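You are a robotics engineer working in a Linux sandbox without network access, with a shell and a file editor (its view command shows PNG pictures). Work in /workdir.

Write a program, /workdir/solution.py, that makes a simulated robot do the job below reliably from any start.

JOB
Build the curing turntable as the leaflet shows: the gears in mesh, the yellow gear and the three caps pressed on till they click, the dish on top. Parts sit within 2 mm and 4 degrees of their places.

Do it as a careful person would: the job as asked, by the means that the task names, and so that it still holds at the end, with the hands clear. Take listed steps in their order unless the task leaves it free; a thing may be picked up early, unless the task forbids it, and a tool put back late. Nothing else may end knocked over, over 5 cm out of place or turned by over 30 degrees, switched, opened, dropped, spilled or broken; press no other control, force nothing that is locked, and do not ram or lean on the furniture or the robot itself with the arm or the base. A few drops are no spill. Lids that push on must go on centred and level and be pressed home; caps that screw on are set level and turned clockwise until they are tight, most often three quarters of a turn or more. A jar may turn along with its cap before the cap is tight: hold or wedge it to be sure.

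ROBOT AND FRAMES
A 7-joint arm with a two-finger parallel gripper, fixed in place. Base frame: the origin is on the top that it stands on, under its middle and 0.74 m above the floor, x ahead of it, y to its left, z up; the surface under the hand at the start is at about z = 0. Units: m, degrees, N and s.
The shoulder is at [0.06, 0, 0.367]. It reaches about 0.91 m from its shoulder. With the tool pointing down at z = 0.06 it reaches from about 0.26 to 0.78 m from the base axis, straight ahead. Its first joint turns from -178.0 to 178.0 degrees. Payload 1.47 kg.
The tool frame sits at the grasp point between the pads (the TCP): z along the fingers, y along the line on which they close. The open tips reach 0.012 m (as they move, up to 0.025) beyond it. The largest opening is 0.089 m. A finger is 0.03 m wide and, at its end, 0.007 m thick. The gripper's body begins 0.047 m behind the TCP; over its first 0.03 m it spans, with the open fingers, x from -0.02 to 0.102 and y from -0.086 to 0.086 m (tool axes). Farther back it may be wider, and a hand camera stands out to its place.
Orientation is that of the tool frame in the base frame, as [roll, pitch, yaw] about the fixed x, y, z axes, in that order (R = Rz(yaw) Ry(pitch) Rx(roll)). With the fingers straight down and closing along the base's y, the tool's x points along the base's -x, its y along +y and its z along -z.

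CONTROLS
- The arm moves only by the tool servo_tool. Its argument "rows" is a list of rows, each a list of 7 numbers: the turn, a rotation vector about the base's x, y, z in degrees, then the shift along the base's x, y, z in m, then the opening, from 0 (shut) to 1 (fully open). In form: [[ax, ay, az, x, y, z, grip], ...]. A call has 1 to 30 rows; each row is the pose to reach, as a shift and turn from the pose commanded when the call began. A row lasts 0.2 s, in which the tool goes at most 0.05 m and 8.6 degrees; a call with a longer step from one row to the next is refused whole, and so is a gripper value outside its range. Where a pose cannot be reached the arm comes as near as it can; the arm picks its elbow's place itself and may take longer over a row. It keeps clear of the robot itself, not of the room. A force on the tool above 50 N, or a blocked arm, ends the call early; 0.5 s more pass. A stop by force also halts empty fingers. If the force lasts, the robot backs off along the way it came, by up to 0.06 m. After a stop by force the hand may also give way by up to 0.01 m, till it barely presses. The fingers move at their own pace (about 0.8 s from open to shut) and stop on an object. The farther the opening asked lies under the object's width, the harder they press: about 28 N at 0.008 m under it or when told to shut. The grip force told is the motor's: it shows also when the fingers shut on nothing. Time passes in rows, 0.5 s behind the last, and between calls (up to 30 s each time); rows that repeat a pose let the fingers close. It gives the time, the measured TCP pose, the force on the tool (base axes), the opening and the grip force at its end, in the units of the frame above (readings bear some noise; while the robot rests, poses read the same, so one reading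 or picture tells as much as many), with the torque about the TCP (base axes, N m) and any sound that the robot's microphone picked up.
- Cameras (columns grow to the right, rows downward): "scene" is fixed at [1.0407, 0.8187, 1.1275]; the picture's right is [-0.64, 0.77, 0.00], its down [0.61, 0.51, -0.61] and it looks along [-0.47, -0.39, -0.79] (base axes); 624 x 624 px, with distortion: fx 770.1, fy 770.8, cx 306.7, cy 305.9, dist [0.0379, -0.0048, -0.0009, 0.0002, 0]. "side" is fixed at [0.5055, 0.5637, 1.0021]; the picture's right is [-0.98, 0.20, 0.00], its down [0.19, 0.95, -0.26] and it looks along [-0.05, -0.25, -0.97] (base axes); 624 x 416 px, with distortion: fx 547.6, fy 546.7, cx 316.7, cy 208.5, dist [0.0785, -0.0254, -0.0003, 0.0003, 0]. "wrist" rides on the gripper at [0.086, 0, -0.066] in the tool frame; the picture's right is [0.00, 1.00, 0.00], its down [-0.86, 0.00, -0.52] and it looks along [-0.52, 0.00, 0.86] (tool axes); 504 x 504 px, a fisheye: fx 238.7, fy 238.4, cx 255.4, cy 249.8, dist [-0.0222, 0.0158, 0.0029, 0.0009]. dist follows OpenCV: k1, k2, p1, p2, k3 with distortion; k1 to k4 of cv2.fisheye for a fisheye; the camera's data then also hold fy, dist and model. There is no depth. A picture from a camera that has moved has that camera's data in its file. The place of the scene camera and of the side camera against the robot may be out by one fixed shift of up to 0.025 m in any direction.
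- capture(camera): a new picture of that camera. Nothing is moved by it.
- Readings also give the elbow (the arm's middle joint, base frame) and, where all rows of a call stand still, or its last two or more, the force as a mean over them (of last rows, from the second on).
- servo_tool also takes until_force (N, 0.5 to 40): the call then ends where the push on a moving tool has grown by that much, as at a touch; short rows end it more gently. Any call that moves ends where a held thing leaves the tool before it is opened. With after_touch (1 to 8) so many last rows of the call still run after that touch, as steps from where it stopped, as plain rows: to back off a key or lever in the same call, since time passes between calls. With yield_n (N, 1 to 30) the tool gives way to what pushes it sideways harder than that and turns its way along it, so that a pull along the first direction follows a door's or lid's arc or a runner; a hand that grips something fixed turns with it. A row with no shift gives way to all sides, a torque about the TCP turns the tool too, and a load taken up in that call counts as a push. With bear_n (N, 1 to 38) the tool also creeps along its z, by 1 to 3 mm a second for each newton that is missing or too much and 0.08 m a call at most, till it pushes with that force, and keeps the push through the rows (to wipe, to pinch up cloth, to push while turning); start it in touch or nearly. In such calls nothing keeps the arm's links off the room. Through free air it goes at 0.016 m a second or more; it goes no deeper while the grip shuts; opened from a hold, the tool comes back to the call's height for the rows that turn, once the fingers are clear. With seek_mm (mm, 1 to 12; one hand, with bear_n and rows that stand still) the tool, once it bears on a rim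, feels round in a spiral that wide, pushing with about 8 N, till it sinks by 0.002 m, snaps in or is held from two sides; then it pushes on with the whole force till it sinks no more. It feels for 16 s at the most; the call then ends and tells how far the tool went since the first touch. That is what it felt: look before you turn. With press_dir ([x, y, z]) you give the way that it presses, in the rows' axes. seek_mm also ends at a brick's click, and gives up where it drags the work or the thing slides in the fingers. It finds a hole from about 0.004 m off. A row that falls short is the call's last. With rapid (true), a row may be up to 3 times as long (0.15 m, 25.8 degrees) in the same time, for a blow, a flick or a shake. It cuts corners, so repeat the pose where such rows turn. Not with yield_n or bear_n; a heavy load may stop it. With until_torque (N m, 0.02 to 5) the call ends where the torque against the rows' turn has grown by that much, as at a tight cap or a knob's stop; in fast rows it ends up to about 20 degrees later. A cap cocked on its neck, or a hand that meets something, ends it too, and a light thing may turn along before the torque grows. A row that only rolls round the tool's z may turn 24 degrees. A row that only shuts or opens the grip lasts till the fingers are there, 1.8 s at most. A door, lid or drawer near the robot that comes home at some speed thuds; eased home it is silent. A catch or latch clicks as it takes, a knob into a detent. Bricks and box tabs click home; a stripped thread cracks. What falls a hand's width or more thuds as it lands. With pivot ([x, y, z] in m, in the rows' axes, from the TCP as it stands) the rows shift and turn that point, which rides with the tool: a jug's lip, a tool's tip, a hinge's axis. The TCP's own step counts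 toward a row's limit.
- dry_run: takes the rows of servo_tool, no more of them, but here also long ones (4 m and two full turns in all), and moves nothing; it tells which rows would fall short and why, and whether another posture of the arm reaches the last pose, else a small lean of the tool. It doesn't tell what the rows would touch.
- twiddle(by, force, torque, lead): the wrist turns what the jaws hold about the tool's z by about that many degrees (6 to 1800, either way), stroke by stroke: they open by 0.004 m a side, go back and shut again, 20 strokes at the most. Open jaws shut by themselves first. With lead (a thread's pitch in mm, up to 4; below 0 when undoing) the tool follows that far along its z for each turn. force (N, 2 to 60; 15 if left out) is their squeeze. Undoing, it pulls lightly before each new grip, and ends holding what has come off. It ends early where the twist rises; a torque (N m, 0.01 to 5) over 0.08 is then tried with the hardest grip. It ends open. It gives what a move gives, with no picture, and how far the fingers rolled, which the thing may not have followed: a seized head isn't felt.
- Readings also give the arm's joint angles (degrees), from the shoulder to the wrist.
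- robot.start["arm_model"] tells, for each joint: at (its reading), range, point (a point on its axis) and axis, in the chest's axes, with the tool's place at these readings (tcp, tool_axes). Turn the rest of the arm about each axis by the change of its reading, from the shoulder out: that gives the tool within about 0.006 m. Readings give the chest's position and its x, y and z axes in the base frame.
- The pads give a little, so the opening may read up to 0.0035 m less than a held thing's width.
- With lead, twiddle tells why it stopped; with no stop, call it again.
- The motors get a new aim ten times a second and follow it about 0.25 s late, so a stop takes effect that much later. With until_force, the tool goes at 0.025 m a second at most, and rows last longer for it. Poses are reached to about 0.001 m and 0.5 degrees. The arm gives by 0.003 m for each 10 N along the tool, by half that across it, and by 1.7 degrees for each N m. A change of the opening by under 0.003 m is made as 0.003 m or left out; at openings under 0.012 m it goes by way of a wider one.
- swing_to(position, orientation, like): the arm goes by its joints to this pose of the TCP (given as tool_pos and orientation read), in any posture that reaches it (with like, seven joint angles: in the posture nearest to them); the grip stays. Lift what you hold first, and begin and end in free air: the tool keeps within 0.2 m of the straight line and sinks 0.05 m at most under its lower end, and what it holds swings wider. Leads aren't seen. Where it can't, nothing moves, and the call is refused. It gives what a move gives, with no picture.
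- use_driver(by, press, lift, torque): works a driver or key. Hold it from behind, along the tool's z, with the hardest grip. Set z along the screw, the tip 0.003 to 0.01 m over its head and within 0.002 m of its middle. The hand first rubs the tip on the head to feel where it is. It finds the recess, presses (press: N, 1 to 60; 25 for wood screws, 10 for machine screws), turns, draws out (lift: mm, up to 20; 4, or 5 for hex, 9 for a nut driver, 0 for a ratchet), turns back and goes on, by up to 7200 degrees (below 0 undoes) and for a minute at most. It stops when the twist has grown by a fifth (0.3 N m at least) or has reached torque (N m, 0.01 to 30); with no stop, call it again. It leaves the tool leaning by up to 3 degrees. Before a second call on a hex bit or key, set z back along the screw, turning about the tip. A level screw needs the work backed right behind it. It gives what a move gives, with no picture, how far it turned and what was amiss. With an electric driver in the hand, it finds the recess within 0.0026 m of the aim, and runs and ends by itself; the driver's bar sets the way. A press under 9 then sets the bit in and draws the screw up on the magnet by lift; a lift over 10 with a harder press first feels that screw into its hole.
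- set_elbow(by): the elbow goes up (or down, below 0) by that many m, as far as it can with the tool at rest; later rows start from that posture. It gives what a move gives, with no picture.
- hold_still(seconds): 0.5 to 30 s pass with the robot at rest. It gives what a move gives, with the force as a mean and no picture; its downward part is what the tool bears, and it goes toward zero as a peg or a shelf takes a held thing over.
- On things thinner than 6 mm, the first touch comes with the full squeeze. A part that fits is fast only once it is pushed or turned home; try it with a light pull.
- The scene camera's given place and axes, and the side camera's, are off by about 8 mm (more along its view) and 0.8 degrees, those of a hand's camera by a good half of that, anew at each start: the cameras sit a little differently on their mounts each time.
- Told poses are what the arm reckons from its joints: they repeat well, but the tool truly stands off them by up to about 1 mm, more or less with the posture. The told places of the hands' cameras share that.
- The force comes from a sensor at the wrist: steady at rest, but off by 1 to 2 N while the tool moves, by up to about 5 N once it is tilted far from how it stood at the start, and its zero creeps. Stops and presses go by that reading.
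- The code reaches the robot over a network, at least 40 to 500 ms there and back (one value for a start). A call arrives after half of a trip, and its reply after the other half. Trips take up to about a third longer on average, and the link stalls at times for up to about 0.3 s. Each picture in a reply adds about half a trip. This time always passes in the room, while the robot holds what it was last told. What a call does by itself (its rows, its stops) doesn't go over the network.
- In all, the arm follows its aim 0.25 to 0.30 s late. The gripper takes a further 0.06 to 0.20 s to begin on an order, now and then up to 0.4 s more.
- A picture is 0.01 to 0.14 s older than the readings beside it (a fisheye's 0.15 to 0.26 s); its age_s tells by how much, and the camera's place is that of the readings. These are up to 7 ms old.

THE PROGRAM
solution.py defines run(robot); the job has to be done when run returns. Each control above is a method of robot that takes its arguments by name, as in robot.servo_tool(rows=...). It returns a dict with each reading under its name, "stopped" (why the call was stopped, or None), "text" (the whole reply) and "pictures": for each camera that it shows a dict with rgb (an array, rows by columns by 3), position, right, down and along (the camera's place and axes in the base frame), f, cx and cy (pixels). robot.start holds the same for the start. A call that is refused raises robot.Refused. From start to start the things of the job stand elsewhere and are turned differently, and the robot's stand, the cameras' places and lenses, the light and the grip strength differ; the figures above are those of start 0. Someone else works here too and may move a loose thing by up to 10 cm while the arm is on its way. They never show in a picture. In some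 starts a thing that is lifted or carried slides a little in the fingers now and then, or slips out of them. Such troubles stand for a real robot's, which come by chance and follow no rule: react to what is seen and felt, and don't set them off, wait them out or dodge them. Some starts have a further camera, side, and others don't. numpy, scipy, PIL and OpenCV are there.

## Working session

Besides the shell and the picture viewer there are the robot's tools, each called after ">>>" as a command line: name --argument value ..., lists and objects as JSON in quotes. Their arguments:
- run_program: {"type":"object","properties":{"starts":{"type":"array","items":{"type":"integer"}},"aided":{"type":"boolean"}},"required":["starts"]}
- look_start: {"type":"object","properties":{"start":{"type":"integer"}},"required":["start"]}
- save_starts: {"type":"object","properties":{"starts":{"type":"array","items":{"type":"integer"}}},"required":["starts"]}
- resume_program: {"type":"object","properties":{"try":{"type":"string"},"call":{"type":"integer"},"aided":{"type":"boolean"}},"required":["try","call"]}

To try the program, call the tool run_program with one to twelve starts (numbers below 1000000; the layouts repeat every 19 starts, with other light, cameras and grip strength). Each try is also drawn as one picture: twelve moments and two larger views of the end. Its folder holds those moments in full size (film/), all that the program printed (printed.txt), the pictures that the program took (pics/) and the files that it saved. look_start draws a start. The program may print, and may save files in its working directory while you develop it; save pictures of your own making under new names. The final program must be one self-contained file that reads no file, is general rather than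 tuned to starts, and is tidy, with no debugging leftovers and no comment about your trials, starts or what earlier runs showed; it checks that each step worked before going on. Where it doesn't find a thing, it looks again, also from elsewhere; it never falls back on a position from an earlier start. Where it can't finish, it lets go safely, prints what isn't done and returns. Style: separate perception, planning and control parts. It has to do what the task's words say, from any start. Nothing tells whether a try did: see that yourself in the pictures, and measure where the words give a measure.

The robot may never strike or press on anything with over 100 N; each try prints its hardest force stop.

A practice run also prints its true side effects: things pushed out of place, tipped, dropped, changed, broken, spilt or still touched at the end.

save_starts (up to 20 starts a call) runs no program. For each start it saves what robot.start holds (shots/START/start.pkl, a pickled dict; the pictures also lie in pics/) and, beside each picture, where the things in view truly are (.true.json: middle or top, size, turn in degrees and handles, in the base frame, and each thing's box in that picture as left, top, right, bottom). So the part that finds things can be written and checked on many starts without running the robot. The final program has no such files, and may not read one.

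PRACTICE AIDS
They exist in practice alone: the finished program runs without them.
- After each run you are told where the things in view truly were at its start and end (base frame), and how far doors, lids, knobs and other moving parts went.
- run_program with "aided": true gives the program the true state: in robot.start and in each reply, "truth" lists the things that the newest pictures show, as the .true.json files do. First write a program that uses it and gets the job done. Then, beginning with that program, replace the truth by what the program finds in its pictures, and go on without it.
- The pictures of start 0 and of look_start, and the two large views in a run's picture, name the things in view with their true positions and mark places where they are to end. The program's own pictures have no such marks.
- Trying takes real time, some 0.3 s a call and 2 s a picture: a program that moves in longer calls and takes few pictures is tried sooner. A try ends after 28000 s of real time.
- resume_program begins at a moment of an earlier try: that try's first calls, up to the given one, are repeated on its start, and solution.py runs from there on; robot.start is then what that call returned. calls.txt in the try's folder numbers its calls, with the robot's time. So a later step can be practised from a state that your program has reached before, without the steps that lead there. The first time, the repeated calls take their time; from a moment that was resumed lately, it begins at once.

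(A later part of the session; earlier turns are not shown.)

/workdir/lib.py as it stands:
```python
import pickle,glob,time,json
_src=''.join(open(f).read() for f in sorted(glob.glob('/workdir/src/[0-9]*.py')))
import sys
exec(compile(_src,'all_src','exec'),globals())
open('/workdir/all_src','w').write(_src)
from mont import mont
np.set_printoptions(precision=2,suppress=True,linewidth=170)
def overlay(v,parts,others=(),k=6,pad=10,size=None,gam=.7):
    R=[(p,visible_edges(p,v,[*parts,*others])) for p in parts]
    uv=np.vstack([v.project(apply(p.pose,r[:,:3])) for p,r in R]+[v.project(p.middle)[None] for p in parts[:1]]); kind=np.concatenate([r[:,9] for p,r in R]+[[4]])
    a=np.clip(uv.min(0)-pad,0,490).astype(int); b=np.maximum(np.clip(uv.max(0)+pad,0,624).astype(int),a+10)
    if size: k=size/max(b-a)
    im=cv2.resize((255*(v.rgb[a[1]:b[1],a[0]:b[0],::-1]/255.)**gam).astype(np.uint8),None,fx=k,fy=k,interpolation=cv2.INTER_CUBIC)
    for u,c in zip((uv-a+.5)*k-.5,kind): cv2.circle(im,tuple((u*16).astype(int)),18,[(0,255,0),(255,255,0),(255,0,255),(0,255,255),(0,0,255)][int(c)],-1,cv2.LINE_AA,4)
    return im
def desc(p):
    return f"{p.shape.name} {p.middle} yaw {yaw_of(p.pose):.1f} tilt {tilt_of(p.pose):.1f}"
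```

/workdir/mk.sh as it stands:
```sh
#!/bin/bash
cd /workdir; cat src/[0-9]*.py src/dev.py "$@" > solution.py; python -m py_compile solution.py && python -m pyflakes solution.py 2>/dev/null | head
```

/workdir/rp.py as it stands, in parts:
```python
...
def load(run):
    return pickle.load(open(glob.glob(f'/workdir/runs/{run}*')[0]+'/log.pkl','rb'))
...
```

```bash
cd /workdir; cat src/30_planning.py src/32_handling.py
```

```text
# =============================================================================
# Planning: poses of the arm
# =============================================================================

TRAVEL_HEIGHT = 145.0
LOOKOUT_HEIGHT = 370.0
FLANGE = 246.7
STAND = np.array([(-150, -150, 0), (150, 240, 105)])


def posture(pose):
    """Rough elbow-up joint angles for a tool pose, and the reach left over."""
    upper, fore = 297.7, 351.2
    axis = pose[:3, 2]
    flange = pose[:3, 3] - FLANGE * axis
    turn = azimuth(flange)
    inward = -unit(along(turn) - axis * (axis @ along(turn)))
    wrist = flange + 76.0 * inward - SHOULDER
    out, up = wrist @ along(turn), wrist[2]
    span = min(np.hypot(out, up), upper + fore - 1)
    first = np.arctan2(out, up) - np.arccos(np.clip((upper ** 2 + span ** 2 - fore ** 2) / (2 * upper * span), -1, 1))
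    second = np.arctan2(out - upper * np.sin(first), up - upper * np.cos(first))
    shoulder = np.degrees(first) - 10.2
    elbow = np.degrees(second) + 12.75 - shoulder
    lean = np.degrees(np.arctan2(axis @ along(turn), -axis[2]))
    roll = np.degrees(np.arctan2(np.cross(-inward, pose[:3, 0]) @ axis, -inward @ pose[:3, 0]))
    return [turn, shoulder, 0, elbow, 0, 180 - shoulder - elbow - lean, roll], upper + fore - np.hypot(out, up)


def swivel(pose):
    """How far the elbow has to lean out sideways to keep the tool in the arm's plane."""
    normal = unit(np.cross(apply(pose, -FLANGE * UP) - SHOULDER, pose[:3, 2]))
    return float(np.degrees(np.arcsin(abs(normal[2]))))


def within_reach(place, near, far):
    """The nearest place whose level distance from the shoulder is in this range."""
    radius = np.clip(level_gap(place, SHOULDER), near, far)
    return SHOULDER * [1, 1, 0] + radius * along(azimuth(place)) + place[2] * UP


def heading_of(tool):
    """The heading of the upright tool pose that is nearest to this one."""
    return yaw_of(inv(pointing(-tool[:3, 2])) @ tool)


def roll_of(tool):
    """The heading, counted from the arm's direction."""
    return wrap(heading_of(tool) - azimuth(tool[:3, 3]))


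def upright(tool, height):
    """A pose with the fingers straight down, above the given one or as near as the arm comes."""
    return tool_pose(within_reach(np.r_[tool[:2, 3], height], 215, 660), heading_of(tool))


def viewpoint(place, height, turn=0.0, back=0.0, lean=0.0, near=230, far=630):
    """A tool pose from which the wrist camera looks at a place; turn counts from the arm's direction."""
    heading = azimuth(place) + turn
    return tool_pose(within_reach(np.r_[place[:2], height] - back * along(heading), near, far), heading, lean)


def close_viewpoints(place, height, turns):
    lean = float(np.clip((level_gap(place, SHOULDER) - 660) / 8, 0, 15))
    return [viewpoint(place, height, turn / (1 + lean / 10), 25, lean, far=660) for turn in turns]


def end_viewpoint(cap, height):
    """From here the camera looks at one end of a cap that lies on its side."""
    turn = wrap(bearing(cap.pose[:3, 2]) - azimuth(cap.middle), 180)
    return viewpoint(cap.middle, height, turn, -60, far=660)


def base_viewpoints(place):
    return [viewpoint(place, TRAVEL_HEIGHT, turn, back)
            for turn, back in ((-110, 25), (-50, -30), (0, 25), (50, -30), (110, 25))]


def board_viewpoints(board, aside=0.0):
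    places = apply(board.pose, [(x, aside, 0) for x in (-255, -85, 85, 255)])
    return [viewpoint(place, 280, back=20, lean=np.interp(level_gap(place, SHOULDER), (450, 650), (0, 12)),
                      near=335, far=590) for place in places]


def clearance(tool, opening, points):
    """The least distance between the hand and the points; negative where they meet."""
    local, boxes = apply(inv(tool), points), hand_boxes(opening)[:, :, None]
    return float(np.maximum(boxes[:, 0] - local, local - boxes[:, 1]).max(-1).min(initial=100))


def hand_corners(opening):
    return np.array([corner for box in hand_boxes(opening) for corner in product(*box.T)])


def over_stand(points):
    return np.all((points[..., :2] > STAND[0, :2]) & (points[..., :2] < STAND[1, :2]), axis=-1)


class Surroundings:
    """Rates poses of the hand by how well the arm reaches them and how much room they leave."""

    def __init__(self, bench, ignored=None):
        self.bench = bench
        self.points = np.vstack([part.points for part in bench.besides(ignored)])
        self.places = np.array([part.middle[:2] for part in bench.parts])
        corners = apply(bench.board.pose, BOARD.corners)
        self.rim = np.vstack([np.linspace(a, b, 280) for a, b in zip(corners, np.roll(corners, 1, 0))])

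    def overhang(self, corners):
        """How far the hand sticks out into unknown space: away from the board and the parts, and low."""
        known = np.minimum(self.bench.off_board(corners),
                           np.linalg.norm(corners[..., None, :2] - self.places, axis=-1).min(-1))
        return np.maximum(known - 30 - 0.6 * np.maximum(corners[..., 2] - 130, 0), 0).max(-1)

    def cost(self, tool, opening, above=-np.inf):
        """Infinite where the hand can't go.  Things lower than `above` are known to be clear of it."""
        joints, spare = posture(tool)
        if spare < 10 or abs(joints[6]) > 140 or swivel(tool) > 10 or level_gap(apply(tool, -FLANGE * UP), SHOULDER) < 205:
            return np.inf
        corners = apply(tool, hand_corners(opening))
        if (corners[:, 2] - np.where(over_stand(corners), STAND[1, 2], self.bench.ground(corners))).min() < 1:
            return np.inf
        near = self.points[(np.linalg.norm(self.points - tool[:3, 3], axis=1) < 230) & (self.points[:, 2] > above)]
        room = clearance(tool, opening, near)
        if room < 1.5 or clearance(tool, opening, self.rim) < 1:
            return np.inf
        return (6 / room + 0.02 * self.overhang(corners) + 0.2 * abs(joints[6] / 140) + 0.6 * (joints[6] / 140) ** 6
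                + 0.02 * max(35 - spare, 0) + 0.05 * swivel(tool))


def cheapest(options, rate):
    """The best of (own cost, option) pairs, where rate(option) adds a further, dearer-to-find cost."""
    best, least = None, np.inf
    for own, option in sorted(options, key=lambda pair: pair[0]):
        if own >= least:
            break
        total = own + rate(option)
        if total < least:
            best, least = option, total
    return best


# =============================================================================
# Planning: taking, carrying and placing parts
# =============================================================================

APPROACH = 25.0


@cache
def holds(shape):
    """The ways to hold a shape, with their costs."""
    if shape in (RING, DISH):
        inside = np.sqrt(shape.inner ** 2 - 15.0 ** 2)
        width = shape.radius - inside
        girths = [(side * (inside + width / 2), shape.pinch + 4, width, 4.0, 0.0) for side in (1, -1)]
        leans, shifts, depths = range(-50, 51, 10), (0,), (0.0, -3.0, -6.0)
    elif shape is CAP:
        girths = [(0.0, 5.5, 14.0, 3.0, 0.0)]
        leans, shifts, depths = range(-180, 180, 5), (0, -4, 4, -8, 8, -11, 11), (0.0, 1.5, -1.0)
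    else:
        girths = [(0.0, 14.5, 16.0, 3.5, 0.0), (0.0, 5.0, 34.0, 4.0, 3.0)]
        leans, shifts, depths = range(-180, 180, 10), (0, -4, 4, -8, 8, -11, 11), (0.0, 1.5, -1.0)
    found = []
    for (aside, height, width, depth, extra), lean, shift, deeper in product(girths, leans, shifts, depths):
        pose = frame((shift, aside, tip_reach(width) - depth - deeper), (0, lean, 0)) @ FLIP @ frame(-height * UP)
        ready = not (lean or extra or deeper) and abs(shift) <= 8
        if shape is CAP or clearance(inv(pose), width + 3, skin(shape)) > 0.3:
            cost = extra + 0.1 * abs(shift) + 0.3 * abs(deeper) + (0 if ready else 3)
            found += [(cost + 0.3 * (12 - play), Hold(shape, pose, width, width + play, ready)) for play in (12, 5)]
    return found


def releases(hold):
    """Tool poses, with their costs, at which the part can be left on level ground at the origin.

    It should fall upright, or on its side if it was upside down; it is dear to only move it as it lay.
    """
    rights_itself, lies_down = {CAP: (36, 120), RING: (30, 0), DISH: (30, 0)}.get(hold.shape, (66, 94))
    level = np.degrees(np.arctan2(-hold.pose[0, 2], -hold.pose[2, 2]))
    points = apply(hold.pose, skin(hold.shape))
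    found = []
    for lean in np.arange(-64, 65, 4) + wrap(level, 4):
        tilt = abs(wrap(lean - level))
        tool = frame(turn=(0, lean, 0)) @ FLIP
        middle = apply(tool @ hold.pose, hold.shape.height / 2 * UP)
        tool = frame((-middle[0], -middle[1], 0.3 - (points @ tool[2, :3]).min())) @ tool
        if apply(tool, hand_corners(hold.opening))[:, 2].min() > 1.2:
            limit = lies_down if hold.inverted else rights_itself
            found.append(((lean / 40) ** 2 + (1.5 * (tilt / limit) ** 2 if tilt < limit else 8), tool))
    return sorted(found, key=lambda pair: pair[0])


def plan_grasp(bench, part):
    """The best way to take a loose part: (tool pose, hold), or None."""
    tilt = tilt_of(part.pose)
    downhill = bearing(part.pose[2, :3])
    options = []
    for cost, hold in holds(part.shape):
        lean = tilt_of(FLIP @ hold.pose)
        if abs(lean - tilt) > 62 or (part.shape in (RING, DISH) and lean > tilt + 5):
            continue
        if isinstance(part.shape, Gear) and hold.ready:
            turns = np.arange(15, 360, 30)          # the hub has a flat between each two teeth
        elif lean < 1 or not 8 < tilt < 172:
            turns = np.arange(0, 360, 15)
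        else:
            turns = downhill + np.array([0, -10, 10, 180, 170, 190])
        tools = [part.pose @ spin(turn) @ inv(hold.pose) for turn in turns]
        options += [(cost + 4 * (1 + tool[2, 2]), (tool, replace(hold, inverted=tilt > 115))) for tool in tools
                    if tool[2, 2] < -0.5 and (hold.ready or abs(tool[2, 1]) < 0.3)]
    surroundings = Surroundings(bench, part)

    def rate(option):
        tool, hold = option
        cost = surroundings.cost(tool, hold.opening)
        if np.isfinite(cost):
            cost = max(cost, surroundings.cost(tool @ frame(-APPROACH * UP), hold.opening))
        if np.isfinite(cost) and not hold.ready:
            cost += min((own for own, _ in releases(hold)), default=np.inf)
        return cost

    best = cheapest(options, rate)
    return best and (best[0], replace(best[1], pose=inv(best[0]) @ part.pose))


def board_spots(bench, inset, spacing):
    across = [np.linspace(inset - half, half - inset, int(2 * (half - inset) / spacing) + 1) for half in BOARD.half]
    return apply(bench.board.pose, [(x, y, BOARD_TOP) for x, y in product(*across)])


def plan_set_down(bench, hold, start):
    """Where to leave the held part on the board, as near upright as can be: a tool pose, or None."""
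    surroundings = Surroundings(bench)
    spots = []
    for spot in board_spots(bench, max(hold.shape.radius + 8, 45), 20):
        free = np.linalg.norm(surroundings.points[:, :2] - spot[:2], axis=1).min() - hold.shape.radius
        if free > 8 and all(level_gap(spot, part.middle) > part.shape.radius for part in bench.parts):
            awkward = level_gap(spot, within_reach(spot, 330, 600))
            spots.append((40 / min(free, 70) + level_gap(spot, start[:3, 3]) / 300 + awkward / 40, spot))
    options = []
    for (own, spot), (cost, tool), turn in product(sorted(spots, key=lambda pair: pair[0])[:40], releases(hold)[:6],
                                                   range(0, 360, 20)):
        tool = frame(spot, (azimuth(spot) + turn) * UP) @ tool
        options.append((own + cost + abs(roll_of(tool) - roll_of(start)) / 300, tool))
    return cheapest(options, lambda tool: surroundings.cost(tool, hold.opening))


def mesh_yaw(bench, slot):
    """The turn at which the slot's part meshes with those built in; None where any turn will do."""
    def direction(axle):
        return bearing(BASE.axles[axle]) + yaw_of(bench.base.pose)

    if slot.shape is IDLER:
        return 2 * direction(slot.axle) - yaw_of(bench.built[STEPS[0]].pose) + 180 / IDLER.teeth
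    if slot.shape is RING:
        turns = [RING.teeth * direction(other.axle) + 180 + IDLER.teeth * (yaw_of(part.pose) - direction(other.axle))
                 for other, part in bench.built.items() if other.shape is IDLER]
        return float(bearing(along(np.array(turns)).sum(0))) / RING.teeth
    return None


def plan_fitting(bench, hold, slot, start):
    """The tool pose at which the held part sits in its slot, or None."""
    place, yaw = slot.pose(bench.base)[:3, 3], mesh_yaw(bench, slot)
    if yaw is None:
        yaws = np.arange(0, 360, 10) + yaw_of(start @ hold.pose)
    else:
        yaws = np.arange(0, 360, 360 / slot.shape.teeth) + yaw
    tools = [frame(place, yaw * UP) @ inv(hold.pose) for yaw in yaws]
    surroundings = Surroundings(bench)
    tips = tools[0][2, 3] - tip_reach(hold.width)
    turn_cost = 1 / 40 if level_gap(start[:3, 3], tools[0][:3, 3]) < 2 * np.hypot(*hold.pose[:2, 3]) + 10 else 1 / 400
    return cheapest([(turn_cost * abs(roll_of(tool) - roll_of(start)), tool) for tool in tools],
                    lambda tool: surroundings.cost(tool, hold.opening, tips))


def plan_pressing(bench, slot):
    """The tool pose at which the shut finger tips lie on the slot's seated part."""
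    top = apply(slot.pose(bench.base), slot.shape.height * UP)
    surroundings = Surroundings(bench)
    tools = [tool_pose(top + tip_reach(0) * UP, heading) for heading in range(0, 360, 15)]
    return cheapest([(0, tool) for tool in tools], lambda tool: surroundings.cost(tool, 0, top[2] + 4))


class Relief:
    """A map of how high the things on the bench stand, each made wider by a margin."""
    CELL, REACH, MARGIN = 4.0, 1100.0, 12.0

    def __init__(self, bench):
        steps = np.arange(-self.REACH, self.REACH, self.CELL)
        grid = np.stack([*np.meshgrid(steps, steps, indexing="ij"), np.zeros((len(steps),) * 2)], -1)
        heights = np.where(over_stand(grid), STAND[1, 2], bench.ground(grid))
        for part in bench.parts:
            np.maximum.at(heights, self.cells(part.points), part.points[:, 2])
        size = 2 * round(self.MARGIN / self.CELL) + 1
        self.heights = cv2.dilate(heights, cv2.getStructuringElement(cv2.MORPH_ELLIPSE, (size, size)))

    def cells(self, points):
        return tuple(np.moveaxis(np.round((points[..., :2] + self.REACH) / self.CELL).astype(int), -1, 0))

    def depth(self, points):
        """How far the deepest of the points lies under the map."""
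        return (self.heights[self.cells(points)] - points[..., 2]).max(-1)


def level_route(start, via, goal, turning):
    """Poses from start to goal by way of a place, upright in between.

    turning lists the rolls that the hand has at that place: 0 for the start's, 1 for the goal's.
    """
    first, last = upright(start, start[2, 3]), upright(goal, goal[2, 3])
    rolls = [roll_of(first), roll_of(last)]
    keys = np.array([[*first[:3, 3], rolls[0]], *([*via[:2], first[2, 3], rolls[index]] for index in turning),
                     [*last[:3, 3], rolls[1]]])
    poses = [start, *line(start, first, 12, 5.5)]
    for a, b in zip(keys, keys[1:]):
        for key in np.linspace(a, b, int(max(level_gap(a, b) / 12, abs(b[3] - a[3]) / 5)) + 2)[1:]:
            poses.append(tool_pose(within_reach(key[:3], 215, 660), azimuth(key[:3]) + key[3]))
    return np.array(poses + line(last, goal, 12, 5.5))


def plan_carry(bench, hold, start, goal):
    """Tool poses that take the held part to above the goal.

    It goes low over the board and round the other parts, so that it stays within reach should it slip.
    """
    relief, surroundings = Relief(bench), Surroundings(bench)
    held = apply(hold.pose, skin(hold.shape))
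    body = np.vstack([hand_points(hold.width, 16), held[::len(held) // 250]])
    middle = apply(hold.pose, hold.shape.height / 2 * UP)
    margin = 10 + hold.shape.radius / 4

    def carried(poses, points):
        return np.einsum("nij,mj->nmi", poses[:, :3, :3], points) + poses[:, None, :3, 3]

    def flown(poses):
        poses[:, 2, 3] += relief.depth(carried(poses, body)) + margin
        overhang = surroundings.overhang(carried(poses, hand_corners(hold.width)[:16]))
        unknown = overhang > max(overhang[0], overhang[-1]) + 15
        heights = np.where(unknown, np.maximum(poses[:, 2, 3], TRAVEL_HEIGHT), poses[:, 2, 3])
        poses[:, 2, 3] = ndimage.maximum_filter1d(heights, 3)
        return poses

    def risk(poses):
        places = carried(poses, middle[None])[:, 0]
        above = sum(np.linalg.norm(places[:, :2] - part.middle[:2], axis=1) < part.shape.radius + hold.shape.radius + 10
                    for part in bench.loose)
        return np.sum(0.3 + places[:, 2] / 60 + above + np.maximum(bench.off_board(places) + 40, 0) / 40)

    vias = [(start[:3, 3] + goal[:3, 3]) / 2, *board_spots(bench, 45, 55)]
    detours = [level_gap(via, start[:3, 3]) + level_gap(via, goal[:3, 3]) for via in vias]
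    routes = [flown(level_route(start, via, goal, turning)) for via, detour in zip(vias, detours)
              if detour < detours[0] + 160 for turning in ((0,), (1,), (0, 1))]
    path = [start]
    for pose in min(routes, key=risk):
        if np.abs(pose - path[-1]).max() > 1e-3:
            path += line(path[-1], pose, 16, 5.9)
    return path[1:]
```

```bash
cd /workdir; cat src/40_control.py src/50_job.py
```

```text
# =============================================================================
# Control
# =============================================================================

STIFFNESS = 2.4


class Arm:
    """Moves the hand and keeps track of the pose that it was last told to take."""

    ROWS = 30

    def __init__(self, robot):
        self.robot = robot
        self.reply = robot.start
        self.bias, self.biases = np.zeros(3), []
        self.clicks = 0
        self.free_height = TRAVEL_HEIGHT
        self.opening = self.width
        self.learn_bias(self.reply["pictures"].get("wrist"))
        self.aim = self.pose

    @property
    def told(self):
        pose = frame(np.array(self.reply["tool_pos"]) * 1000)
        pose[:3, :3] = Rotation.from_euler("xyz", self.reply["orientation"], degrees=True).as_matrix()
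        return pose

    @property
    def pose(self):
        return frame(self.bias) @ self.told

    @property
    def width(self):
        return self.reply["width"] * 1000

    @property
    def force(self):
        return np.array(self.reply.get("mean force", self.reply["contact_force"]))

    def learn_bias(self, picture):
        """The camera's told place is steadier than the tool's: align the two."""
        if picture is not None:
            tool = told_camera(picture) @ inv(NOMINAL_MOUNT)
            self.biases.append(tool[:3, 3] - self.told[:3, 3])
            self.bias = np.median(self.biases, axis=0)

    def picture(self):
        picture = self.robot.capture(camera="wrist")["pictures"]["wrist"]
        self.learn_bias(picture)
        return picture

    def note(self, reply):
        self.reply = reply
        self.clicks += any(word in str(reply.get("heard", "")) for word in ("snap", "click"))

    def follow(self, poses, opening=None, **options):
        """One row for each pose.  Tells whether the last of them was reached."""
        if opening is not None:
            self.opening = opening
        grip = float(np.clip(self.opening / FULL_OPENING, 0, 1))
        for first in range(0, len(poses), self.ROWS):
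            batch = poses[first:first + self.ROWS]
            rows = [[*map(float, turn_between(self.aim, pose)),
                     *map(float, (pose[:3, 3] - self.aim[:3, 3]) / 1000), grip] for pose in batch]
            self.note(self.robot.servo_tool(rows=rows, **options))
            if "on the row's line" in str(self.reply["stopped"]):
                path = line(self.aim, batch[-1], 0.05, 0.1)
                self.aim = min(path, key=lambda pose: np.linalg.norm(pose[:3, 3] - self.pose[:3, 3]))
                return False
            if self.reply["stopped"] or "out of reach" in self.reply["text"]:
                self.aim = self.pose
                if "left the tool" in str(self.reply["stopped"]):
                    raise Failure("it slipped out of the fingers")
                return False
            self.aim = batch[-1]
        return True

    def move(self, goal, opening=None, step=30.0, rest=1, **options):
        return self.follow(line(self.aim, goal, step) + [goal] * rest, opening, **options)

    def run(self, poses, opening=None):
        """A path through free air."""
        if not self.follow(poses, opening):
            raise Failure("the arm was stopped on its way")

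    def go(self, goal, opening=None, step=30.0, rest=1):
        self.run(line(self.aim, goal, step) + [goal] * rest, opening)

    def grip(self, opening):
        self.follow([self.aim] * 3, opening)

    def swing(self, goal):
        """Go by the joints to the goal, ending with the elbow up."""
        told = frame(-self.bias) @ goal
        try:
            self.note(self.robot.swing_to(
                position=[float(v) for v in told[:3, 3] / 1000],
                orientation=[float(v) for v in Rotation.from_matrix(told[:3, :3]).as_euler("xyz", degrees=True)],
                like=[float(v) for v in posture(goal)[0]]))
        except self.robot.Refused:
            self.go(goal, rest=0)
            return
        self.aim = self.pose if self.reply["stopped"] else goal
        if self.reply["stopped"]:
            raise Failure("the arm was stopped on its way")

    def rise(self, height):
        """Go up to at least this height and set the hand upright."""
        height = max(height, self.aim[2, 3])
        if self.aim[2, 2] > -0.95:
            over = frame(upright(self.aim, height)[:3, 3] - self.aim[:3, 3]) @ self.aim
            self.run(line(self.aim, lifted(self.aim, 30)) + line(lifted(self.aim, 30), over)
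                     + line(over, upright(over, height)))
        elif height > self.aim[2, 3] + 1:
            self.go(lifted(self.aim, height - self.aim[2, 3]), rest=0)

    def travel(self, goal, opening=None):
        """Up to the free height, over to the goal and down to it."""
        height = max(self.free_height, goal[2, 3])
        self.rise(height)
        over = lifted(goal, height - goal[2, 3])
        if goal[2, 2] > -0.95:
            self.swing(upright(goal, height))
            self.go(over, rest=0)
        else:
            self.swing(over)
        self.go(goal, opening)

    def lower(self, goal, push):
        """Go down to a little under the goal until the push is felt or a click is heard, then take the push off.

        The hand gives way sideways, as the base would slide otherwise.  Tells how far above the goal it stopped.
        """
        self.move(self.aim)
        zero, clicks, floor = self.force, self.clicks, goal[2, 3] - 3
        touching = False
        for _ in range(30):
            load, height = self.force - zero, self.pose[2, 3]
            if load[2] >= push or self.clicks > clicks or height < floor + 0.7:
                break
            give = np.clip(0.13 * load[:2], -0.8, 0.8) * (np.hypot(*load[:2]) > 1)
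            if load[2] < 1 and height > goal[2, 3] + 3 and not touching:
                touching = not self.move(frame((*give, floor - self.aim[2, 3])) @ self.aim, step=1.3, rest=0, until_force=4)
                self.move(self.aim)
                continue
            touching = False
            if not self.move(frame((*give, -np.clip((push - load[2]) / STIFFNESS, 0.8, 2.5))) @ self.aim, rest=2):
                break
        load, height = self.force - zero, self.pose[2, 3]
        for _ in range(3):
            if np.linalg.norm(load) < 2:
                break
            self.move(frame((*(0.13 * load[:2] * (load[2] < 2)), max(load[2] - 0.5, 0) / STIFFNESS)) @ self.aim, rest=2)
            load = self.force - zero
        return height - goal[2, 3]


class Builder:
    """Carries out the leaflet's steps, checks each of them and starts one anew if it did not work."""

    TROUBLES = 30
    HIGH = 190.0
    PRESS = 44.0
    RETRIES = ((0, 0, 0), (0, 0, 0), (1.3, 0, 60), (-1.3, 0, -60), (0, 1.3, 120), (0, -1.3, -120))

    def __init__(self, robot):
        self.arm, self.mount, self.bench = Arm(robot), Mount(), Bench()
        self.scene_camera = told_camera(robot.start["pictures"]["scene"])
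        self.hold = None
        self.clicked = set()
        self.put_off = []

    @property
    def pending(self):
        return [slot for slot in STEPS if slot not in self.bench.built or (slot.clicks and slot not in self.clicked)]

    def build(self):
        self.find_base()
        troubles, step = [], self.survey
        while len(troubles) < self.TROUBLES and troubles[-6:] != 6 * troubles[-1:] or not troubles:
            try:
                step()
                while self.pending:
                    self.install(self.pending[0])
                self.audit()
                if not self.pending:
                    return
                raise Failure("a part has left its place")
            except Failure as trouble:
                troubles.append(f"{(self.pending or STEPS[-1:])[0].shape.name}: {trouble}")
                print(troubles[-1])
                step = self.recover
        raise Failure(troubles[-1])

    # ---- Looking ----

    def look(self, pose=None):
        if pose is not None:
            self.arm.travel(pose)
        return View(self.arm.picture(), self.mount, self.arm.width)

    def find_base(self):
        """Find the board from high up, then the base on it, and calibrate the camera on the base."""
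        eye, sight = self.scene_camera[:3, 3], self.scene_camera[:3, 2]
        centre = within_reach(eye - sight * eye[2] / sight[2], 340, 560)
        for turns in ((-12, 12), (-25, 0, 25), (-45, -20, 20, 45)):
            places = [SHOULDER + apply(spin(turn), centre - SHOULDER) for turn in turns]
            views = [self.look(viewpoint(place, LOOKOUT_HEIGHT)) for place in places]
            if self.bench.find_board(views, centre):
                for rough in self.bench.spot_base(views)[:2]:
                    if self.bench.calibrate([self.look(pose) for pose in base_viewpoints(rough.middle)], rough.middle):
                        return
        raise Failure("the base was not found")

    def locate_base(self):
        """Look at the base anew from three sides, and from higher up if it is not seen there.  Gives the close views."""
        bench = self.bench
        for _ in range(2):
            views = [self.look(pose) for pose in close_viewpoints(bench.base.middle, self.HIGH, (-90, 0, 90))]
            if bench.track_base(views) or not bench.refind_base([self.look(pose) for pose in board_viewpoints(bench.board)]):
                break
        return views

    def audit(self):
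        """Look at the base and strike off the parts that nothing holds there and that have left their places."""
        views, built = self.locate_base(), self.bench.built
        for slot in reversed(STEPS):
            held = slot in self.clicked or any(other.axle == slot.axle and other.height > slot.height for other in built)
            if slot in built and not held:
                self.bench.confirm(views, slot)
        return views

    def survey(self, views=()):
        """Find all loose parts, from more places if some are missing."""
        bench, views = self.bench, list(views)
        for aside in (0, 90, -90):
            views += [self.look(pose) for pose in board_viewpoints(bench.board, aside)]
            bench.track_board(views)
            if bench.find_loose(views):
                break
        else:
            bench.ruled_out.clear()
        self.arm.free_height = max(TRAVEL_HEIGHT, bench.top + 50)

    def inspect(self, part):
        """Find a loose part's exact pose, from more sides if it is not seen clearly."""
        bench, height, views = self.bench, self.arm.free_height, []
        for turns in ((-55, 55), (110, 0, -110)):
            views += [self.look(pose) for pose in close_viewpoints(part.middle, height, turns)]
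            support = bench.examine(views, part)
            if support > 0.9:
                break
        if support < 0.65:
            bench.ruled_out.append(part)
            raise Failure("it is not where it was seen")
        if part.shape is CAP and not bench.orient(views, part):
            bench.orient([self.look(end_viewpoint(part, height))], part)

    def measure_hold(self):
        """See how the part sits in the fingers.  Gives the view, and the held part as a part of the scene."""
        self.check_grip()
        view = self.look()
        support, part = find_in_hand(view, self.hold, self.bench.parts)
        if support < 0.6 * part.shape.clear:
            raise Failure("it is not seen well in the fingers")
        self.hold.pose = inv(view.tool) @ part.pose
        return view, part

    # ---- Taking and leaving parts ----

    def check_grip(self):
        if self.arm.width < self.hold.width / 2:
            raise Failure("it slipped out of the fingers")

    def fetch(self, shape):
        """Get a part into a hold from which it can be built in, setting it down in between if need be."""
        bench = self.bench
        for part in bench.strays():
            self.take(part)
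            if part.shape is shape and self.hold.ready and not bench.strays():
                return
            self.set_down()
        parts = [part for part in bench.loose if part.shape is shape]
        if not parts:
            raise Failure("it was not found")
        part = min(parts, key=lambda part: (sum(level_gap(part.middle, place) < 10 for place in self.put_off),
                                            level_gap(part.middle, bench.base.middle)))
        for _ in range(5):
            self.take(part)
            if self.hold.ready:
                return
            part = self.set_down()
        raise Failure("it could not be set upright")

    def take(self, part):
        arm, bench = self.arm, self.bench
        self.inspect(part)
        self.put_off.append(part.middle)
        plan = plan_grasp(bench, part)
        if plan is None:
            raise Failure("there is no room to take it")
        tool, hold = plan
        arm.travel(tool @ frame(-APPROACH * UP), hold.opening)
        flat = tilt_of(part.pose) < 0.1
        if fit([self.look()], {part: [1.5, 1.5, 0, 0, 0, 2] if flat else [0.7, 0.7, 0.7, 1, 1, 2]},
               bench.parts) < 0.4 * part.shape.clear:
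            raise Failure("it has been moved")
        if not arm.move(part.pose @ inv(hold.pose), step=3, until_force=6):
            arm.move(tool @ frame(-APPROACH * UP))
            raise Failure("the fingers met something beside it")
        arm.grip(0)
        if abs(arm.width - hold.width + 0.7) > (3.5 if hold.width > 30 else 2.5):
            arm.grip(hold.opening)
            raise Failure("the fingers missed it")
        self.hold = hold
        bench.loose.remove(part)
        view = self.look()
        fit([view], {part: [1.5, 1.5, 0.1, 0.3, 0.3, 3] if flat else [1, 1, 0.7, 1.5, 1.5, 3]}, bench.parts)
        hold.pose = inv(view.tool) @ part.pose

    def carry(self, goal):
        """Take the held part to above the goal."""
        path = plan_carry(self.bench, self.hold, self.arm.aim, goal)
        self.arm.run(path + (path or [self.arm.aim])[-1:])

    def set_down(self):
        """Leave the held part on a free spot of the board.  Gives it as a loose part."""
        arm, hold = self.arm, self.hold
        goal = plan_set_down(self.bench, hold, arm.aim)
        if goal is None:
            raise Failure("there is no room to set it down")
        self.carry(goal)
        arm.lower(goal, 1.5)
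        part = Part(hold.shape, frame((*(arm.pose @ hold.pose @ frame(hold.shape.height / 2 * UP))[:2, 3], BOARD_TOP)))
        self.bench.loose.append(part)
        self.release()
        return part

    def release(self):
        self.arm.grip(self.hold.opening)
        self.hold = None
        self.arm.go(self.arm.aim @ frame(-APPROACH * UP), step=8, rest=0)

    # ---- Building in ----

    def install(self, slot):
        if slot not in self.bench.built:
            self.fetch(slot.shape)
            self.insert(slot)
            self.verify(slot)
        if slot.clicks and slot not in self.clicked:
            self.press(slot)

    def hover(self, slot):
        """Bring the held part over its slot and look at both.  Gives the tool pose at which it would be seated."""
        def planned():
            goal = plan_fitting(self.bench, self.hold, slot, self.arm.aim)
            if goal is None or tilt_of(FLIP @ goal) > 9:
                raise Failure("it can't be fitted as it is held")
            return goal

        for _ in range(4):
            self.carry(planned())
            view, part = self.measure_hold()
            if not self.bench.track_base([view], [part]):
                self.locate_base()
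                continue
            goal = planned()
            if level_gap(goal[:3, 3], view.tool[:3, 3]) < 8 and np.linalg.norm(turn_between(goal, view.tool)) < 16:
                return goal
        raise Failure("the base is not seen under the hand")

    def insert(self, slot):
        """Lower the held part into its slot.  Where it is blocked, lift it and try again a little aside."""
        arm, bench = self.arm, self.bench
        for x, y, twist in self.RETRIES:
            goal = self.hover(slot) @ frame((x, y, 0))
            if slot.shape.teeth:
                goal = goal @ self.hold.pose @ spin(twist / slot.shape.teeth) @ inv(self.hold.pose)
            arm.go(lifted(goal, arm.aim[2, 3] - goal[2, 3]), rest=0)
            clicks = arm.clicks
            gap = arm.lower(goal, 6 if slot.clicks else 4)
            if slot.clicks and arm.clicks > clicks:
                self.clicked.add(slot)
            else:
                self.check_grip()
            if gap < slot.leeway or slot in self.clicked:
                pose = frame(slot.pose(bench.base)[:3, 3], yaw_of(arm.pose @ self.hold.pose) * UP)
                bench.built[slot] = Part(slot.shape, pose, bench.base)
                self.release()
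                return
        raise Failure("it stops short of its seat")

    def verify(self, slot):
        """Look at the part just let go, from more sides if it is not clearly in its place."""
        bench, part = self.bench, self.bench.built[slot]
        self.arm.free_height = max(TRAVEL_HEIGHT, bench.top + 50)
        self.arm.go(lifted(self.arm.aim, max(0.0, bench.top + 45 - self.arm.aim[2, 3])), 60)
        views = [self.look()]
        bench.track_base(views)
        if slot not in self.clicked and not bench.confirm(views, slot):
            bench.built[slot] = part
            if not bench.confirm(self.locate_base(), slot):
                raise Failure("it does not sit in its place")

    def press(self, slot):
        """Press the part home with the shut finger tips."""
        arm, goal = self.arm, plan_pressing(self.bench, slot)
        if goal is None:
            raise Failure("there is no room to press it")
        arm.travel(lifted(goal, 10), 0)
        arm.grip(0)
        clicks = arm.clicks
        gap = arm.lower(goal, self.PRESS)
        if arm.clicks > clicks or abs(gap) < 0.6:
            self.clicked.add(slot)
        arm.go(lifted(goal, 15), step=5, rest=0)
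        if slot not in self.clicked:
            raise Failure("it did not click")

    # ---- After trouble ----

    def free_hand(self):
        """Set down what the hand still holds, and raise it."""
        arm = self.arm
        arm.move(arm.aim)
        if self.hold is not None and arm.width > self.hold.width / 2:
            self.set_down()
        self.hold = None
        arm.free_height = self.HIGH
        arm.rise(self.HIGH)
        arm.grip(60)

    def recover(self):
        """Free the hand and see anew where everything is."""
        self.free_hand()
        self.survey(self.audit())


def run(robot):
    builder = Builder(robot)
    try:
        builder.build()
        print("The turntable is built.")
    except (Failure, robot.Refused) as trouble:
        print(f"Stopped ({trouble}).  Not done: {', '.join(slot.shape.name for slot in builder.pending)}.")
    with suppress(Failure, robot.Refused):
        builder.free_hand()
```

```bash
cd /workdir; cat src/dev.py rp.py tr.py t5.py; ls runs; nproc; free -g
```

```text
# ---- development only ----
import pickle as _pickle, time as _time, traceback as _tb
np.set_printoptions(precision=2, suppress=True, linewidth=200)
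_STD = ('clock','tool_pos','orientation','contact_force','wrist_torque','width','gripper_force','joint angles','elbow','chest position','chest axes',"joints allow a turn about the tool's z of",'mean force','stops so far','hardest press of base, trunk or arm so far','truth')
_OUT = open('trace.txt', 'w'); LOG = []; _DEPTH = [0]; _B = []
def T(*a): print('  ' * _DEPTH[0] + ' '.join(str(x) for x in a), file=_OUT, flush=True)
def D(x):
    if isinstance(x, Part):
        s = f"{x.shape.name}{np.round(x.middle,1)} y{yaw_of(x.pose):.1f} t{tilt_of(x.pose):.1f}"
        return s + (f" local{np.round(x.local[:3,3],2)}" if x.carrier else '')
    if isinstance(x, Hold): return f"hold{np.round(x.pose[:3,3],2)} ax{np.round(x.pose[:3,2],3)} {'' if x.ready else 'NOT READY'}"
    if isinstance(x, Slot): return f"{x.shape.name}@{x.axle}"
    if isinstance(x, View): return f"v{x.index}"
    if isinstance(x, np.ndarray) and x.shape == (4, 4): return f"{np.round(x[:3,3],1)} h{heading_of(x):.0f} l{180-tilt_of(x):.0f}"
    if isinstance(x, (list, tuple)): return '(' + ', '.join(D(y) for y in x) + ')'
    if isinstance(x, dict): return '{' + ', '.join(D(k) + ':' + D(v) for k, v in x.items()) + '}'
    if isinstance(x, float): return f"{x:.2f}"
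    if isinstance(x, np.ndarray): return str(np.round(x, 1))
    return getattr(x, 'name', None) or ('' if isinstance(x, (Bench, Builder, Arm)) else str(x))
def _wrap(owner, name, enter=True, quiet=False):
    f = owner[name] if isinstance(owner, dict) else getattr(owner, name)
    def g(*a, **k):
        if enter: T('>', name, *[D(x) for x in a])
        _DEPTH[0] += 1; old = _Q[0]; _Q[0] = old or quiet
        try: r = f(*a, **k)
        except BaseException as e: T('!', name, repr(e)); raise
        finally: _DEPTH[0] -= 1; _Q[0] = old
        if r is not None and not _Q[0]: T('<', name, *([] if name != 'fit' else [D(a[0]), D(list(a[1])[0])]), *([D(a[1]), D(a[0].base)] if name == 'track_base' else []), D(r))
        return r
    if isinstance(owner, dict): owner[name] = g
    else: setattr(owner, name, g)
_Q = [False]
for _n in dir(Builder):
    if not _n.startswith('_') and _n not in ('look', 'build', 'check_grip') and callable(getattr(Builder, _n)): _wrap(Builder, _n)
for _n in ('calibrate', 'refind_base', 'candidates', 'spot_base', 'find_board'): _wrap(Bench, _n, False, True)
_wrap(Bench, 'track_base', False); _wrap(Bench, 'examine', False); _wrap(Bench, 'confirm', False); _wrap(Bench, 'orient', False); _wrap(globals(), 'find_in_hand', False); _wrap(Arm, 'lower', False)
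for _n in ('fit', 'plan_grasp', 'plan_set_down', 'plan_fitting', 'plan_pressing'): _wrap(globals(), _n, False)
_wrap(globals(), 'best_fit', False, True)
_note, _pic, _vinit, _binit = Arm.note, Arm.picture, View.__init__, Builder.__init__
_N = [0]; _LAT = [0]
def _note2(arm, r):
    _note(arm, r); _N[0] += 1
    extra = [x[:110] for x in r['text'].split('\n') if x.split(':')[0] not in _STD and not x.startswith((' ', '{', '['))]
    e = np.array(r['elbow']) * 1000 - SHOULDER; lat = float(e @ along(azimuth(arm.pose[:3, 3]) + 90))
    if abs(lat) > 45: extra.append(f'ELBOW {lat:.0f} {r["joint angles"]}')
    _LAT[0] = max(_LAT[0], abs(lat))
    if any('leant' in x for x in extra): print(extra)
    if extra or arm.pose[2, 3] < 140:
        T(f"#{_N[0]} {r['clock']}", np.round(arm.pose[:3, 3], 1), 'F', np.round(arm.force, 1), 'T', r['wrist_torque'], f"w{arm.width:.1f}", *extra)
def _pic2(arm):
    p = _pic(arm); _N[0] += 1
    b = _B[-1]
    LOG.append(dict(pic=p, width=arm.width, call=_N[0], mount=b.mount.pose.copy(), hold=b.hold and (b.hold.shape.name, b.hold.pose.copy()),
                    parts=[(q.shape.name, q.pose.copy()) for q in b.bench.parts if q], built=[STEPS.index(k) for k in b.bench.built], board=b.bench.board and b.bench.board.pose.copy(), truth=arm.reply.get('truth')))
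    return p
def _vinit2(v, *a, **k): _vinit(v, *a, **k); v.index = len(LOG) - 1
def _binit2(b, r):
    _B.append(b); _binit(b, r); sw = r.swing_to
    def sw2(**k):
        try: return sw(**k)
        except r.Refused as e: T('REFUSED', e, k); print('swing refused', np.round(k['like'])); raise
    try: r.swing_to = sw2
    except Exception: pass
Arm.note, Arm.picture, View.__init__, Builder.__init__ = _note2, _pic2, _vinit2, _binit2
_run = run
def run(robot):
    t0 = _time.process_time()
    try: _run(robot)
    except Exception: _tb.print_exc(limit=-2)
    finally:
        _pickle.dump(LOG, open('log.pkl', 'wb')); print('pictures', len(LOG), 'calls', _N[0], 'cpu', round(_time.process_time() - t0), 'elbow', round(_LAT[0]))
from lib import *
SH={s.name:s for s in (BASE,RING,DISH,CAP,DRIVE,IDLER)}
def load(run):
    return pickle.load(open(glob.glob(f'/workdir/runs/{run}*')[0]+'/log.pkl','rb'))
def view(L,i,last=True):
    m=Mount(); m.pose=L[-1 if last else i]['mount']; return View(L[i]['pic'],m,L[i]['width'])
def parts(L,i):
    P=[Part(SH[n],p) for n,p in L[i]['parts']]
    return P,(Part(SH[L[i]['hold'][0]],view(L,i).tool@L[i]['hold'][1]) if L[i]['hold'] else None)
def trueparts(L,i):
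    return [(t['name'],np.array(t['centre'])*1000,t['yaw'],t['tilt']) for t in L[i]['truth'] or []]
if __name__=='__main__':
    L=load(sys.argv[1]); o=[]
    for a in sys.argv[2:]:
        i=int(a.rstrip('f')); v=view(L,i); P,h=parts(L,i)
        if a.endswith('f'): o.append(np.ascontiguousarray(v.rgb[...,::-1]).astype(np.uint8)); continue
        near=[h] if h else [min(P,key=lambda p:np.linalg.norm(p.middle[:2]-v.tool[:2,3]))]
        o.append(overlay(v,near,P,size=500,pad=25))
    mont(o,'m1.png',min(len(o),3),(504,504))
import sys,re,glob
s=open(glob.glob('/workdir/runs/'+sys.argv[1]+'*')[0]+'/trace.txt').read()
s=s.replace("the force on the tool changed by as much as was asked; the commanded pose now lies on the row'",'TOUCH')
s=re.sub(r'TOUCH[^\n]*','TOUCH',s); s=re.sub(r'(?<=\S) +',' ',s); s=re.sub(r'\[ ','[',s); s=re.sub(r'(?m)^ +',lambda m:' '*(len(m.group())//2),s)
s=s.replace('drive gear','drive').replace('< fit ','').replace(' t0.0','')
if len(sys.argv)>2 and sys.argv[2]!='-': s='\n'.join(l for l in s.split('\n') if not re.search(sys.argv[2],l))
print(s)
from lib import *
from t3 import calib
L=pickle.load(open(f'runs/006_start3/log.pkl','rb')); m,base=calib(L)
V=[View(e['pic'],m,88.7) for e in L if e['tag'] in('lookout','over')]
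B=Bench(); B.base=base; print(B.find_board(V,base.middle)); B.track_board(V); print(desc(B.board)); print(B.find_loose(V))
A=list(B.loose)
for p in A: p.pose[2,3]=8
c=A[-3].middle
for p in A+[Part(sh,pose) for sh,pose in ((CAP,frame((330,-750,0))),(CAP,frame(c+[0,0,1.5],(90,0,0))@frame(-5.5*UP)),(CAP,frame(c,(180,0,0))@frame(-5.5*UP)),(IDLER,frame(c+[0,0,3.5],(180,0,0))@frame(-9*UP)))]:
    if p not in A: B.loose=A[:-3]+A[-2:]+[p]
    t0=time.time(); r=plan_grasp(B,p); print(desc(p),r and (r[0][:3,3],round(wrap(heading_of(r[0])-azimuth(p.middle))),round(180-tilt_of(r[0])),r[1].pose[:3,2:].T.ravel(),r[1].ready),round(time.time()-t0,1))
    if r and (p not in A or p.shape is RING):
        B.loose=[q for q in B.loose if q is not p]
        t0=time.time(); g=plan_set_down(B,r[1],p.middle); print('    ',g is not None and (g[:3,3],round(wrap(heading_of(g)-azimuth(g[:3,3]))),round(180-tilt_of(g)),(g@r[1].pose)[:3,2:].T.ravel()),round(time.time()-t0,1)); B.loose=list(A)
002_start0
003_start0
004_start0
005_start0
006_start13
006_start3
006_start5
006_start6
006_start8
006_start9
007_start12
008_start12
009_start12
010_start12
011_start0
011_start1
011_start10
011_start11
011_start18
011_start3
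011_start4
011_start9
012_start11
2
               total        used        free      shared  buff/cache   available
Mem:               3           0           3           0           0           3
Swap:              0           0           0
```

```bash
cd /workdir; cat lib.py; ./mk.sh; python - <<'E'
import pickle
for r in ('011_start0','011_start1','011_start10','011_start3','011_start4'):
    L=pickle.load(open(f'runs/{r}/log.pkl','rb')); print(r,len(L),L[10].keys())
print([ (i,len(e['parts']),e['hold'] and e['hold'][0]) for i,e in enumerate(L)])
E
python tr.py 011_start10 '^ *#' | head -60
```

```text
import pickle,glob,time,json
_src=''.join(open(f).read() for f in sorted(glob.glob('/workdir/src/[0-9]*.py')))
import sys
exec(compile(_src,'all_src','exec'),globals())
open('/workdir/all_src','w').write(_src)
from mont import mont
np.set_printoptions(precision=2,suppress=True,linewidth=170)
def overlay(v,parts,others=(),k=6,pad=10,size=None,gam=.7):
    R=[(p,visible_edges(p,v,[*parts,*others])) for p in parts]
    uv=np.vstack([v.project(apply(p.pose,r[:,:3])) for p,r in R]+[v.project(p.middle)[None] for p in parts[:1]]); kind=np.concatenate([r[:,9] for p,r in R]+[[4]])
    a=np.clip(uv.min(0)-pad,0,490).astype(int); b=np.maximum(np.clip(uv.max(0)+pad,0,624).astype(int),a+10)
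    if size: k=size/max(b-a)
    im=cv2.resize((255*(v.rgb[a[1]:b[1],a[0]:b[0],::-1]/255.)**gam).astype(np.uint8),None,fx=k,fy=k,interpolation=cv2.INTER_CUBIC)
    for u,c in zip((uv-a+.5)*k-.5,kind): cv2.circle(im,tuple((u*16).astype(int)),18,[(0,255,0),(255,255,0),(255,0,255),(0,255,255),(0,0,255)][int(c)],-1,cv2.LINE_AA,4)
    return im
def desc(p):
    return f"{p.shape.name} {p.middle} yaw {yaw_of(p.pose):.1f} tilt {tilt_of(p.pose):.1f}"
011_start0 44 dict_keys(['pic', 'width', 'call', 'mount', 'hold', 'parts', 'board', 'truth'])
011_start1 75 dict_keys(['pic', 'width', 'call', 'mount', 'hold', 'parts', 'board', 'truth'])
011_start10 94 dict_keys(['pic', 'width', 'call', 'mount', 'hold', 'parts', 'board', 'truth'])
011_start3 106 dict_keys(['pic', 'width', 'call', 'mount', 'hold', 'parts', 'board', 'truth'])
011_start4 99 dict_keys(['pic', 'width', 'call', 'mount', 'hold', 'parts', 'board', 'truth'])
[(0, 0, None), (1, 0, None), (2, 0, None), (3, 0, None), (4, 0, None), (5, 0, None), (6, 0, None), (7, 1, None), (8, 1, None), (9, 1, None), (10, 1, None), (11, 10, None), (12, 10, None), (13, 10, None), (14, 9, 'drive gear'), (15, 9, 'drive gear'), (16, 10, None), (17, 10, None), (18, 10, None), (19, 10, None), (20, 9, 'idler'), (21, 9, 'idler'), (22, 10, None), (23, 10, None), (24, 10, None), (25, 10, None), (26, 9, 'idler'), (27, 9, 'idler'), (28, 10, None), (29, 10, None), (30, 10, None), (31, 10, None), (32, 9, 'idler'), (33, 9, 'idler'), (34, 10, None), (35, 10, None), (36, 10, None), (37, 10, None), (38, 9, 'cap'), (39, 9, 'cap'), (40, 10, None), (41, 10, None), (42, 10, None), (43, 10, None), (44, 9, 'cap'), (45, 9, 'cap'), (46, 10, None), (47, 10, None), (48, 10, None), (49, 10, None), (50, 10, None), (51, 10, None), (52, 10, None), (53, 10, None), (54, 10, None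), (55, 10, None), (56, 9, None), (57, 9, None), (58, 9, None), (59, 9, None), (60, 10, None), (61, 10, None), (62, 10, None), (63, 9, 'cap'), (64, 10, None), (65, 10, None), (66, 10, None), (67, 9, 'cap'), (68, 9, 'cap'), (69, 10, None), (70, 10, None), (71, 10, None), (72, 10, None), (73, 9, 'ring'), (74, 9, 'ring'), (75, 10, None), (76, 10, None), (77, 10, None), (78, 10, None), (79, 9, 'dish'), (80, 9, 'dish'), (81, 10, None), (82, 10, None), (83, 10, None), (84, 10, None), (85, 10, None), (86, 10, None), (87, 10, None), (88, 10, None), (89, 10, None), (90, 10, None), (91, 10, None), (92, 10, None), (93, 10, None), (94, 10, None), (95, 10, None), (96, 10, None), (97, 10, None), (98, 10, None)]
> find_base 
 < find_board True
 < spot_base (base[381.6 -13.6 46.5] y54.0)
 < calibrate True
> survey 
 (v7, v8, v9, v10) board[375.6 5.5 4. ] y134.9 0.86
 < candidates ((0.83, ring[471.6 -142.5 24.5] y0.0))
 < candidates ((0.55, dish[223.6 101.5 19.5] y0.0))
 < candidates ((0.81, drive[485.6 93. 17. ] y0.0))
 < candidates ((0.97, idler[255.6 338. 9. ] y0.0), (0.96, idler[218.1 285.5 9. ] y0.0), (0.94, idler[405.6 175.5 9. ] y0.0))
 < candidates ((0.87, cap[415.6 63. 13.5] y0.0), (0.84, cap[693.1 -209.5 5.5] y0.0), (0.62, cap[583.1 -82. 13.5] y0.0))
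> install drive@0
 > fetch drive
  > inspect drive[485.6 93. 17. ] y0.0
    < candidates ((0.85, drive[483.3 93.2 9. ] y0.0))
    < best_fit (0.76, drive[485.4 94.1 16.1] y23.5 t24.2)
    < best_fit (0.83, drive[485.4 93.9 16.2] y118.0 t25.5)
   < examine True
  > take drive[485.4 93.9 16.2] y118.0 t25.5
   < plan_grasp ([493.3 102.5 40.6] h-43 l25, hold[0. 0. 35.99] ax[0. 0. -1.] )
   (v13) drive[485.2 93.6 16.3] y115.5 t25.7 0.17
   ! take Failure('the drive has been moved')
  ! fetch Failure('the drive has been moved')
 > recover drive@0
  > locate_base 
   < track_base (v14, v15) base[374.5 -29. 46.5] y147.6 0.90
  < locate_base (v14, v15)
  > survey 
   (v16, v17, v18, v19) board[375.6 5.4 4. ] y134.9 0.89
   < candidates ((0.84, ring[471.6 -142.6 24.5] y0.0))
   < candidates ((0.68, dish[223.6 101.4 19.5] y0.0))
   < candidates ((0.90, drive[478.1 155.4 9. ] y0.0))
   < candidates ((0.96, idler[218.1 285.4 9. ] y0.0), (0.96, idler[255.6 337.9 9. ] y0.0), (0.94, idler[405.6 175.4 9. ] y0.0))
   < candidates ((0.90, cap[695.6 -209.6 5.5] y0.0), (0.81, cap[415.6 60.4 13.5] y0.0), (0.62, cap[583.1 -82.1 13.5] y0.0))
 > fetch drive
  > inspect drive[478.1 155.4 9. ] y0.0
    < candidates ((0.92, drive[478.3 155.6 9. ] y0.0))
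    < best_fit (0.77, drive[477.9 156.4 10. ] y3.4 t1.2)
    (v20, v21) drive[477.8 156.4 9. ] y3.3 0.76
   < examine True
  > take drive[477.8 156.4 9. ] y3.3
   < plan_grasp ([477.8 156.4 36. ] h-72 l0, hold[-0. 0. 35.99] ax[0. -0. -1.] )
   (v22) drive[477.6 157. 9. ] y3.6 0.65
   > measure_hold v23 (1.50, 1.50, 0.10, 0.30, 0.30, 3)
    (v23) drive[477.1 156.8 8.7] y4.1 t0.1 0.64
   < measure_hold drive[477.1 156.8 8.7] y4.1 t0.1
 > insert drive@0
  > hover drive@0
   < plan_fitting [374.1 -28.7 97. ] h-36 l0
   > measure_hold v24 (1, 1, 0.30, 0.50, 0.50, 3)
    (v24) drive[374.6 -28.6 102.2] y39.4 t0.1 0.61
   < measure_hold drive[374.6 -28.6 102.2] y39.4 t0.1
   < track_base (v24) base[374.3 -29. 46.5] y147.6 0.88
   < plan_fitting [374. -28.8 96.7] h-36 l0
  < hover [374. -28.8 96.7] h-36 l0
  < lower 0.33
  > release 
 > press drive@0
  < plan_pressing [374.3 -29. 103.3] h0 l0
  < lower -0.23
```

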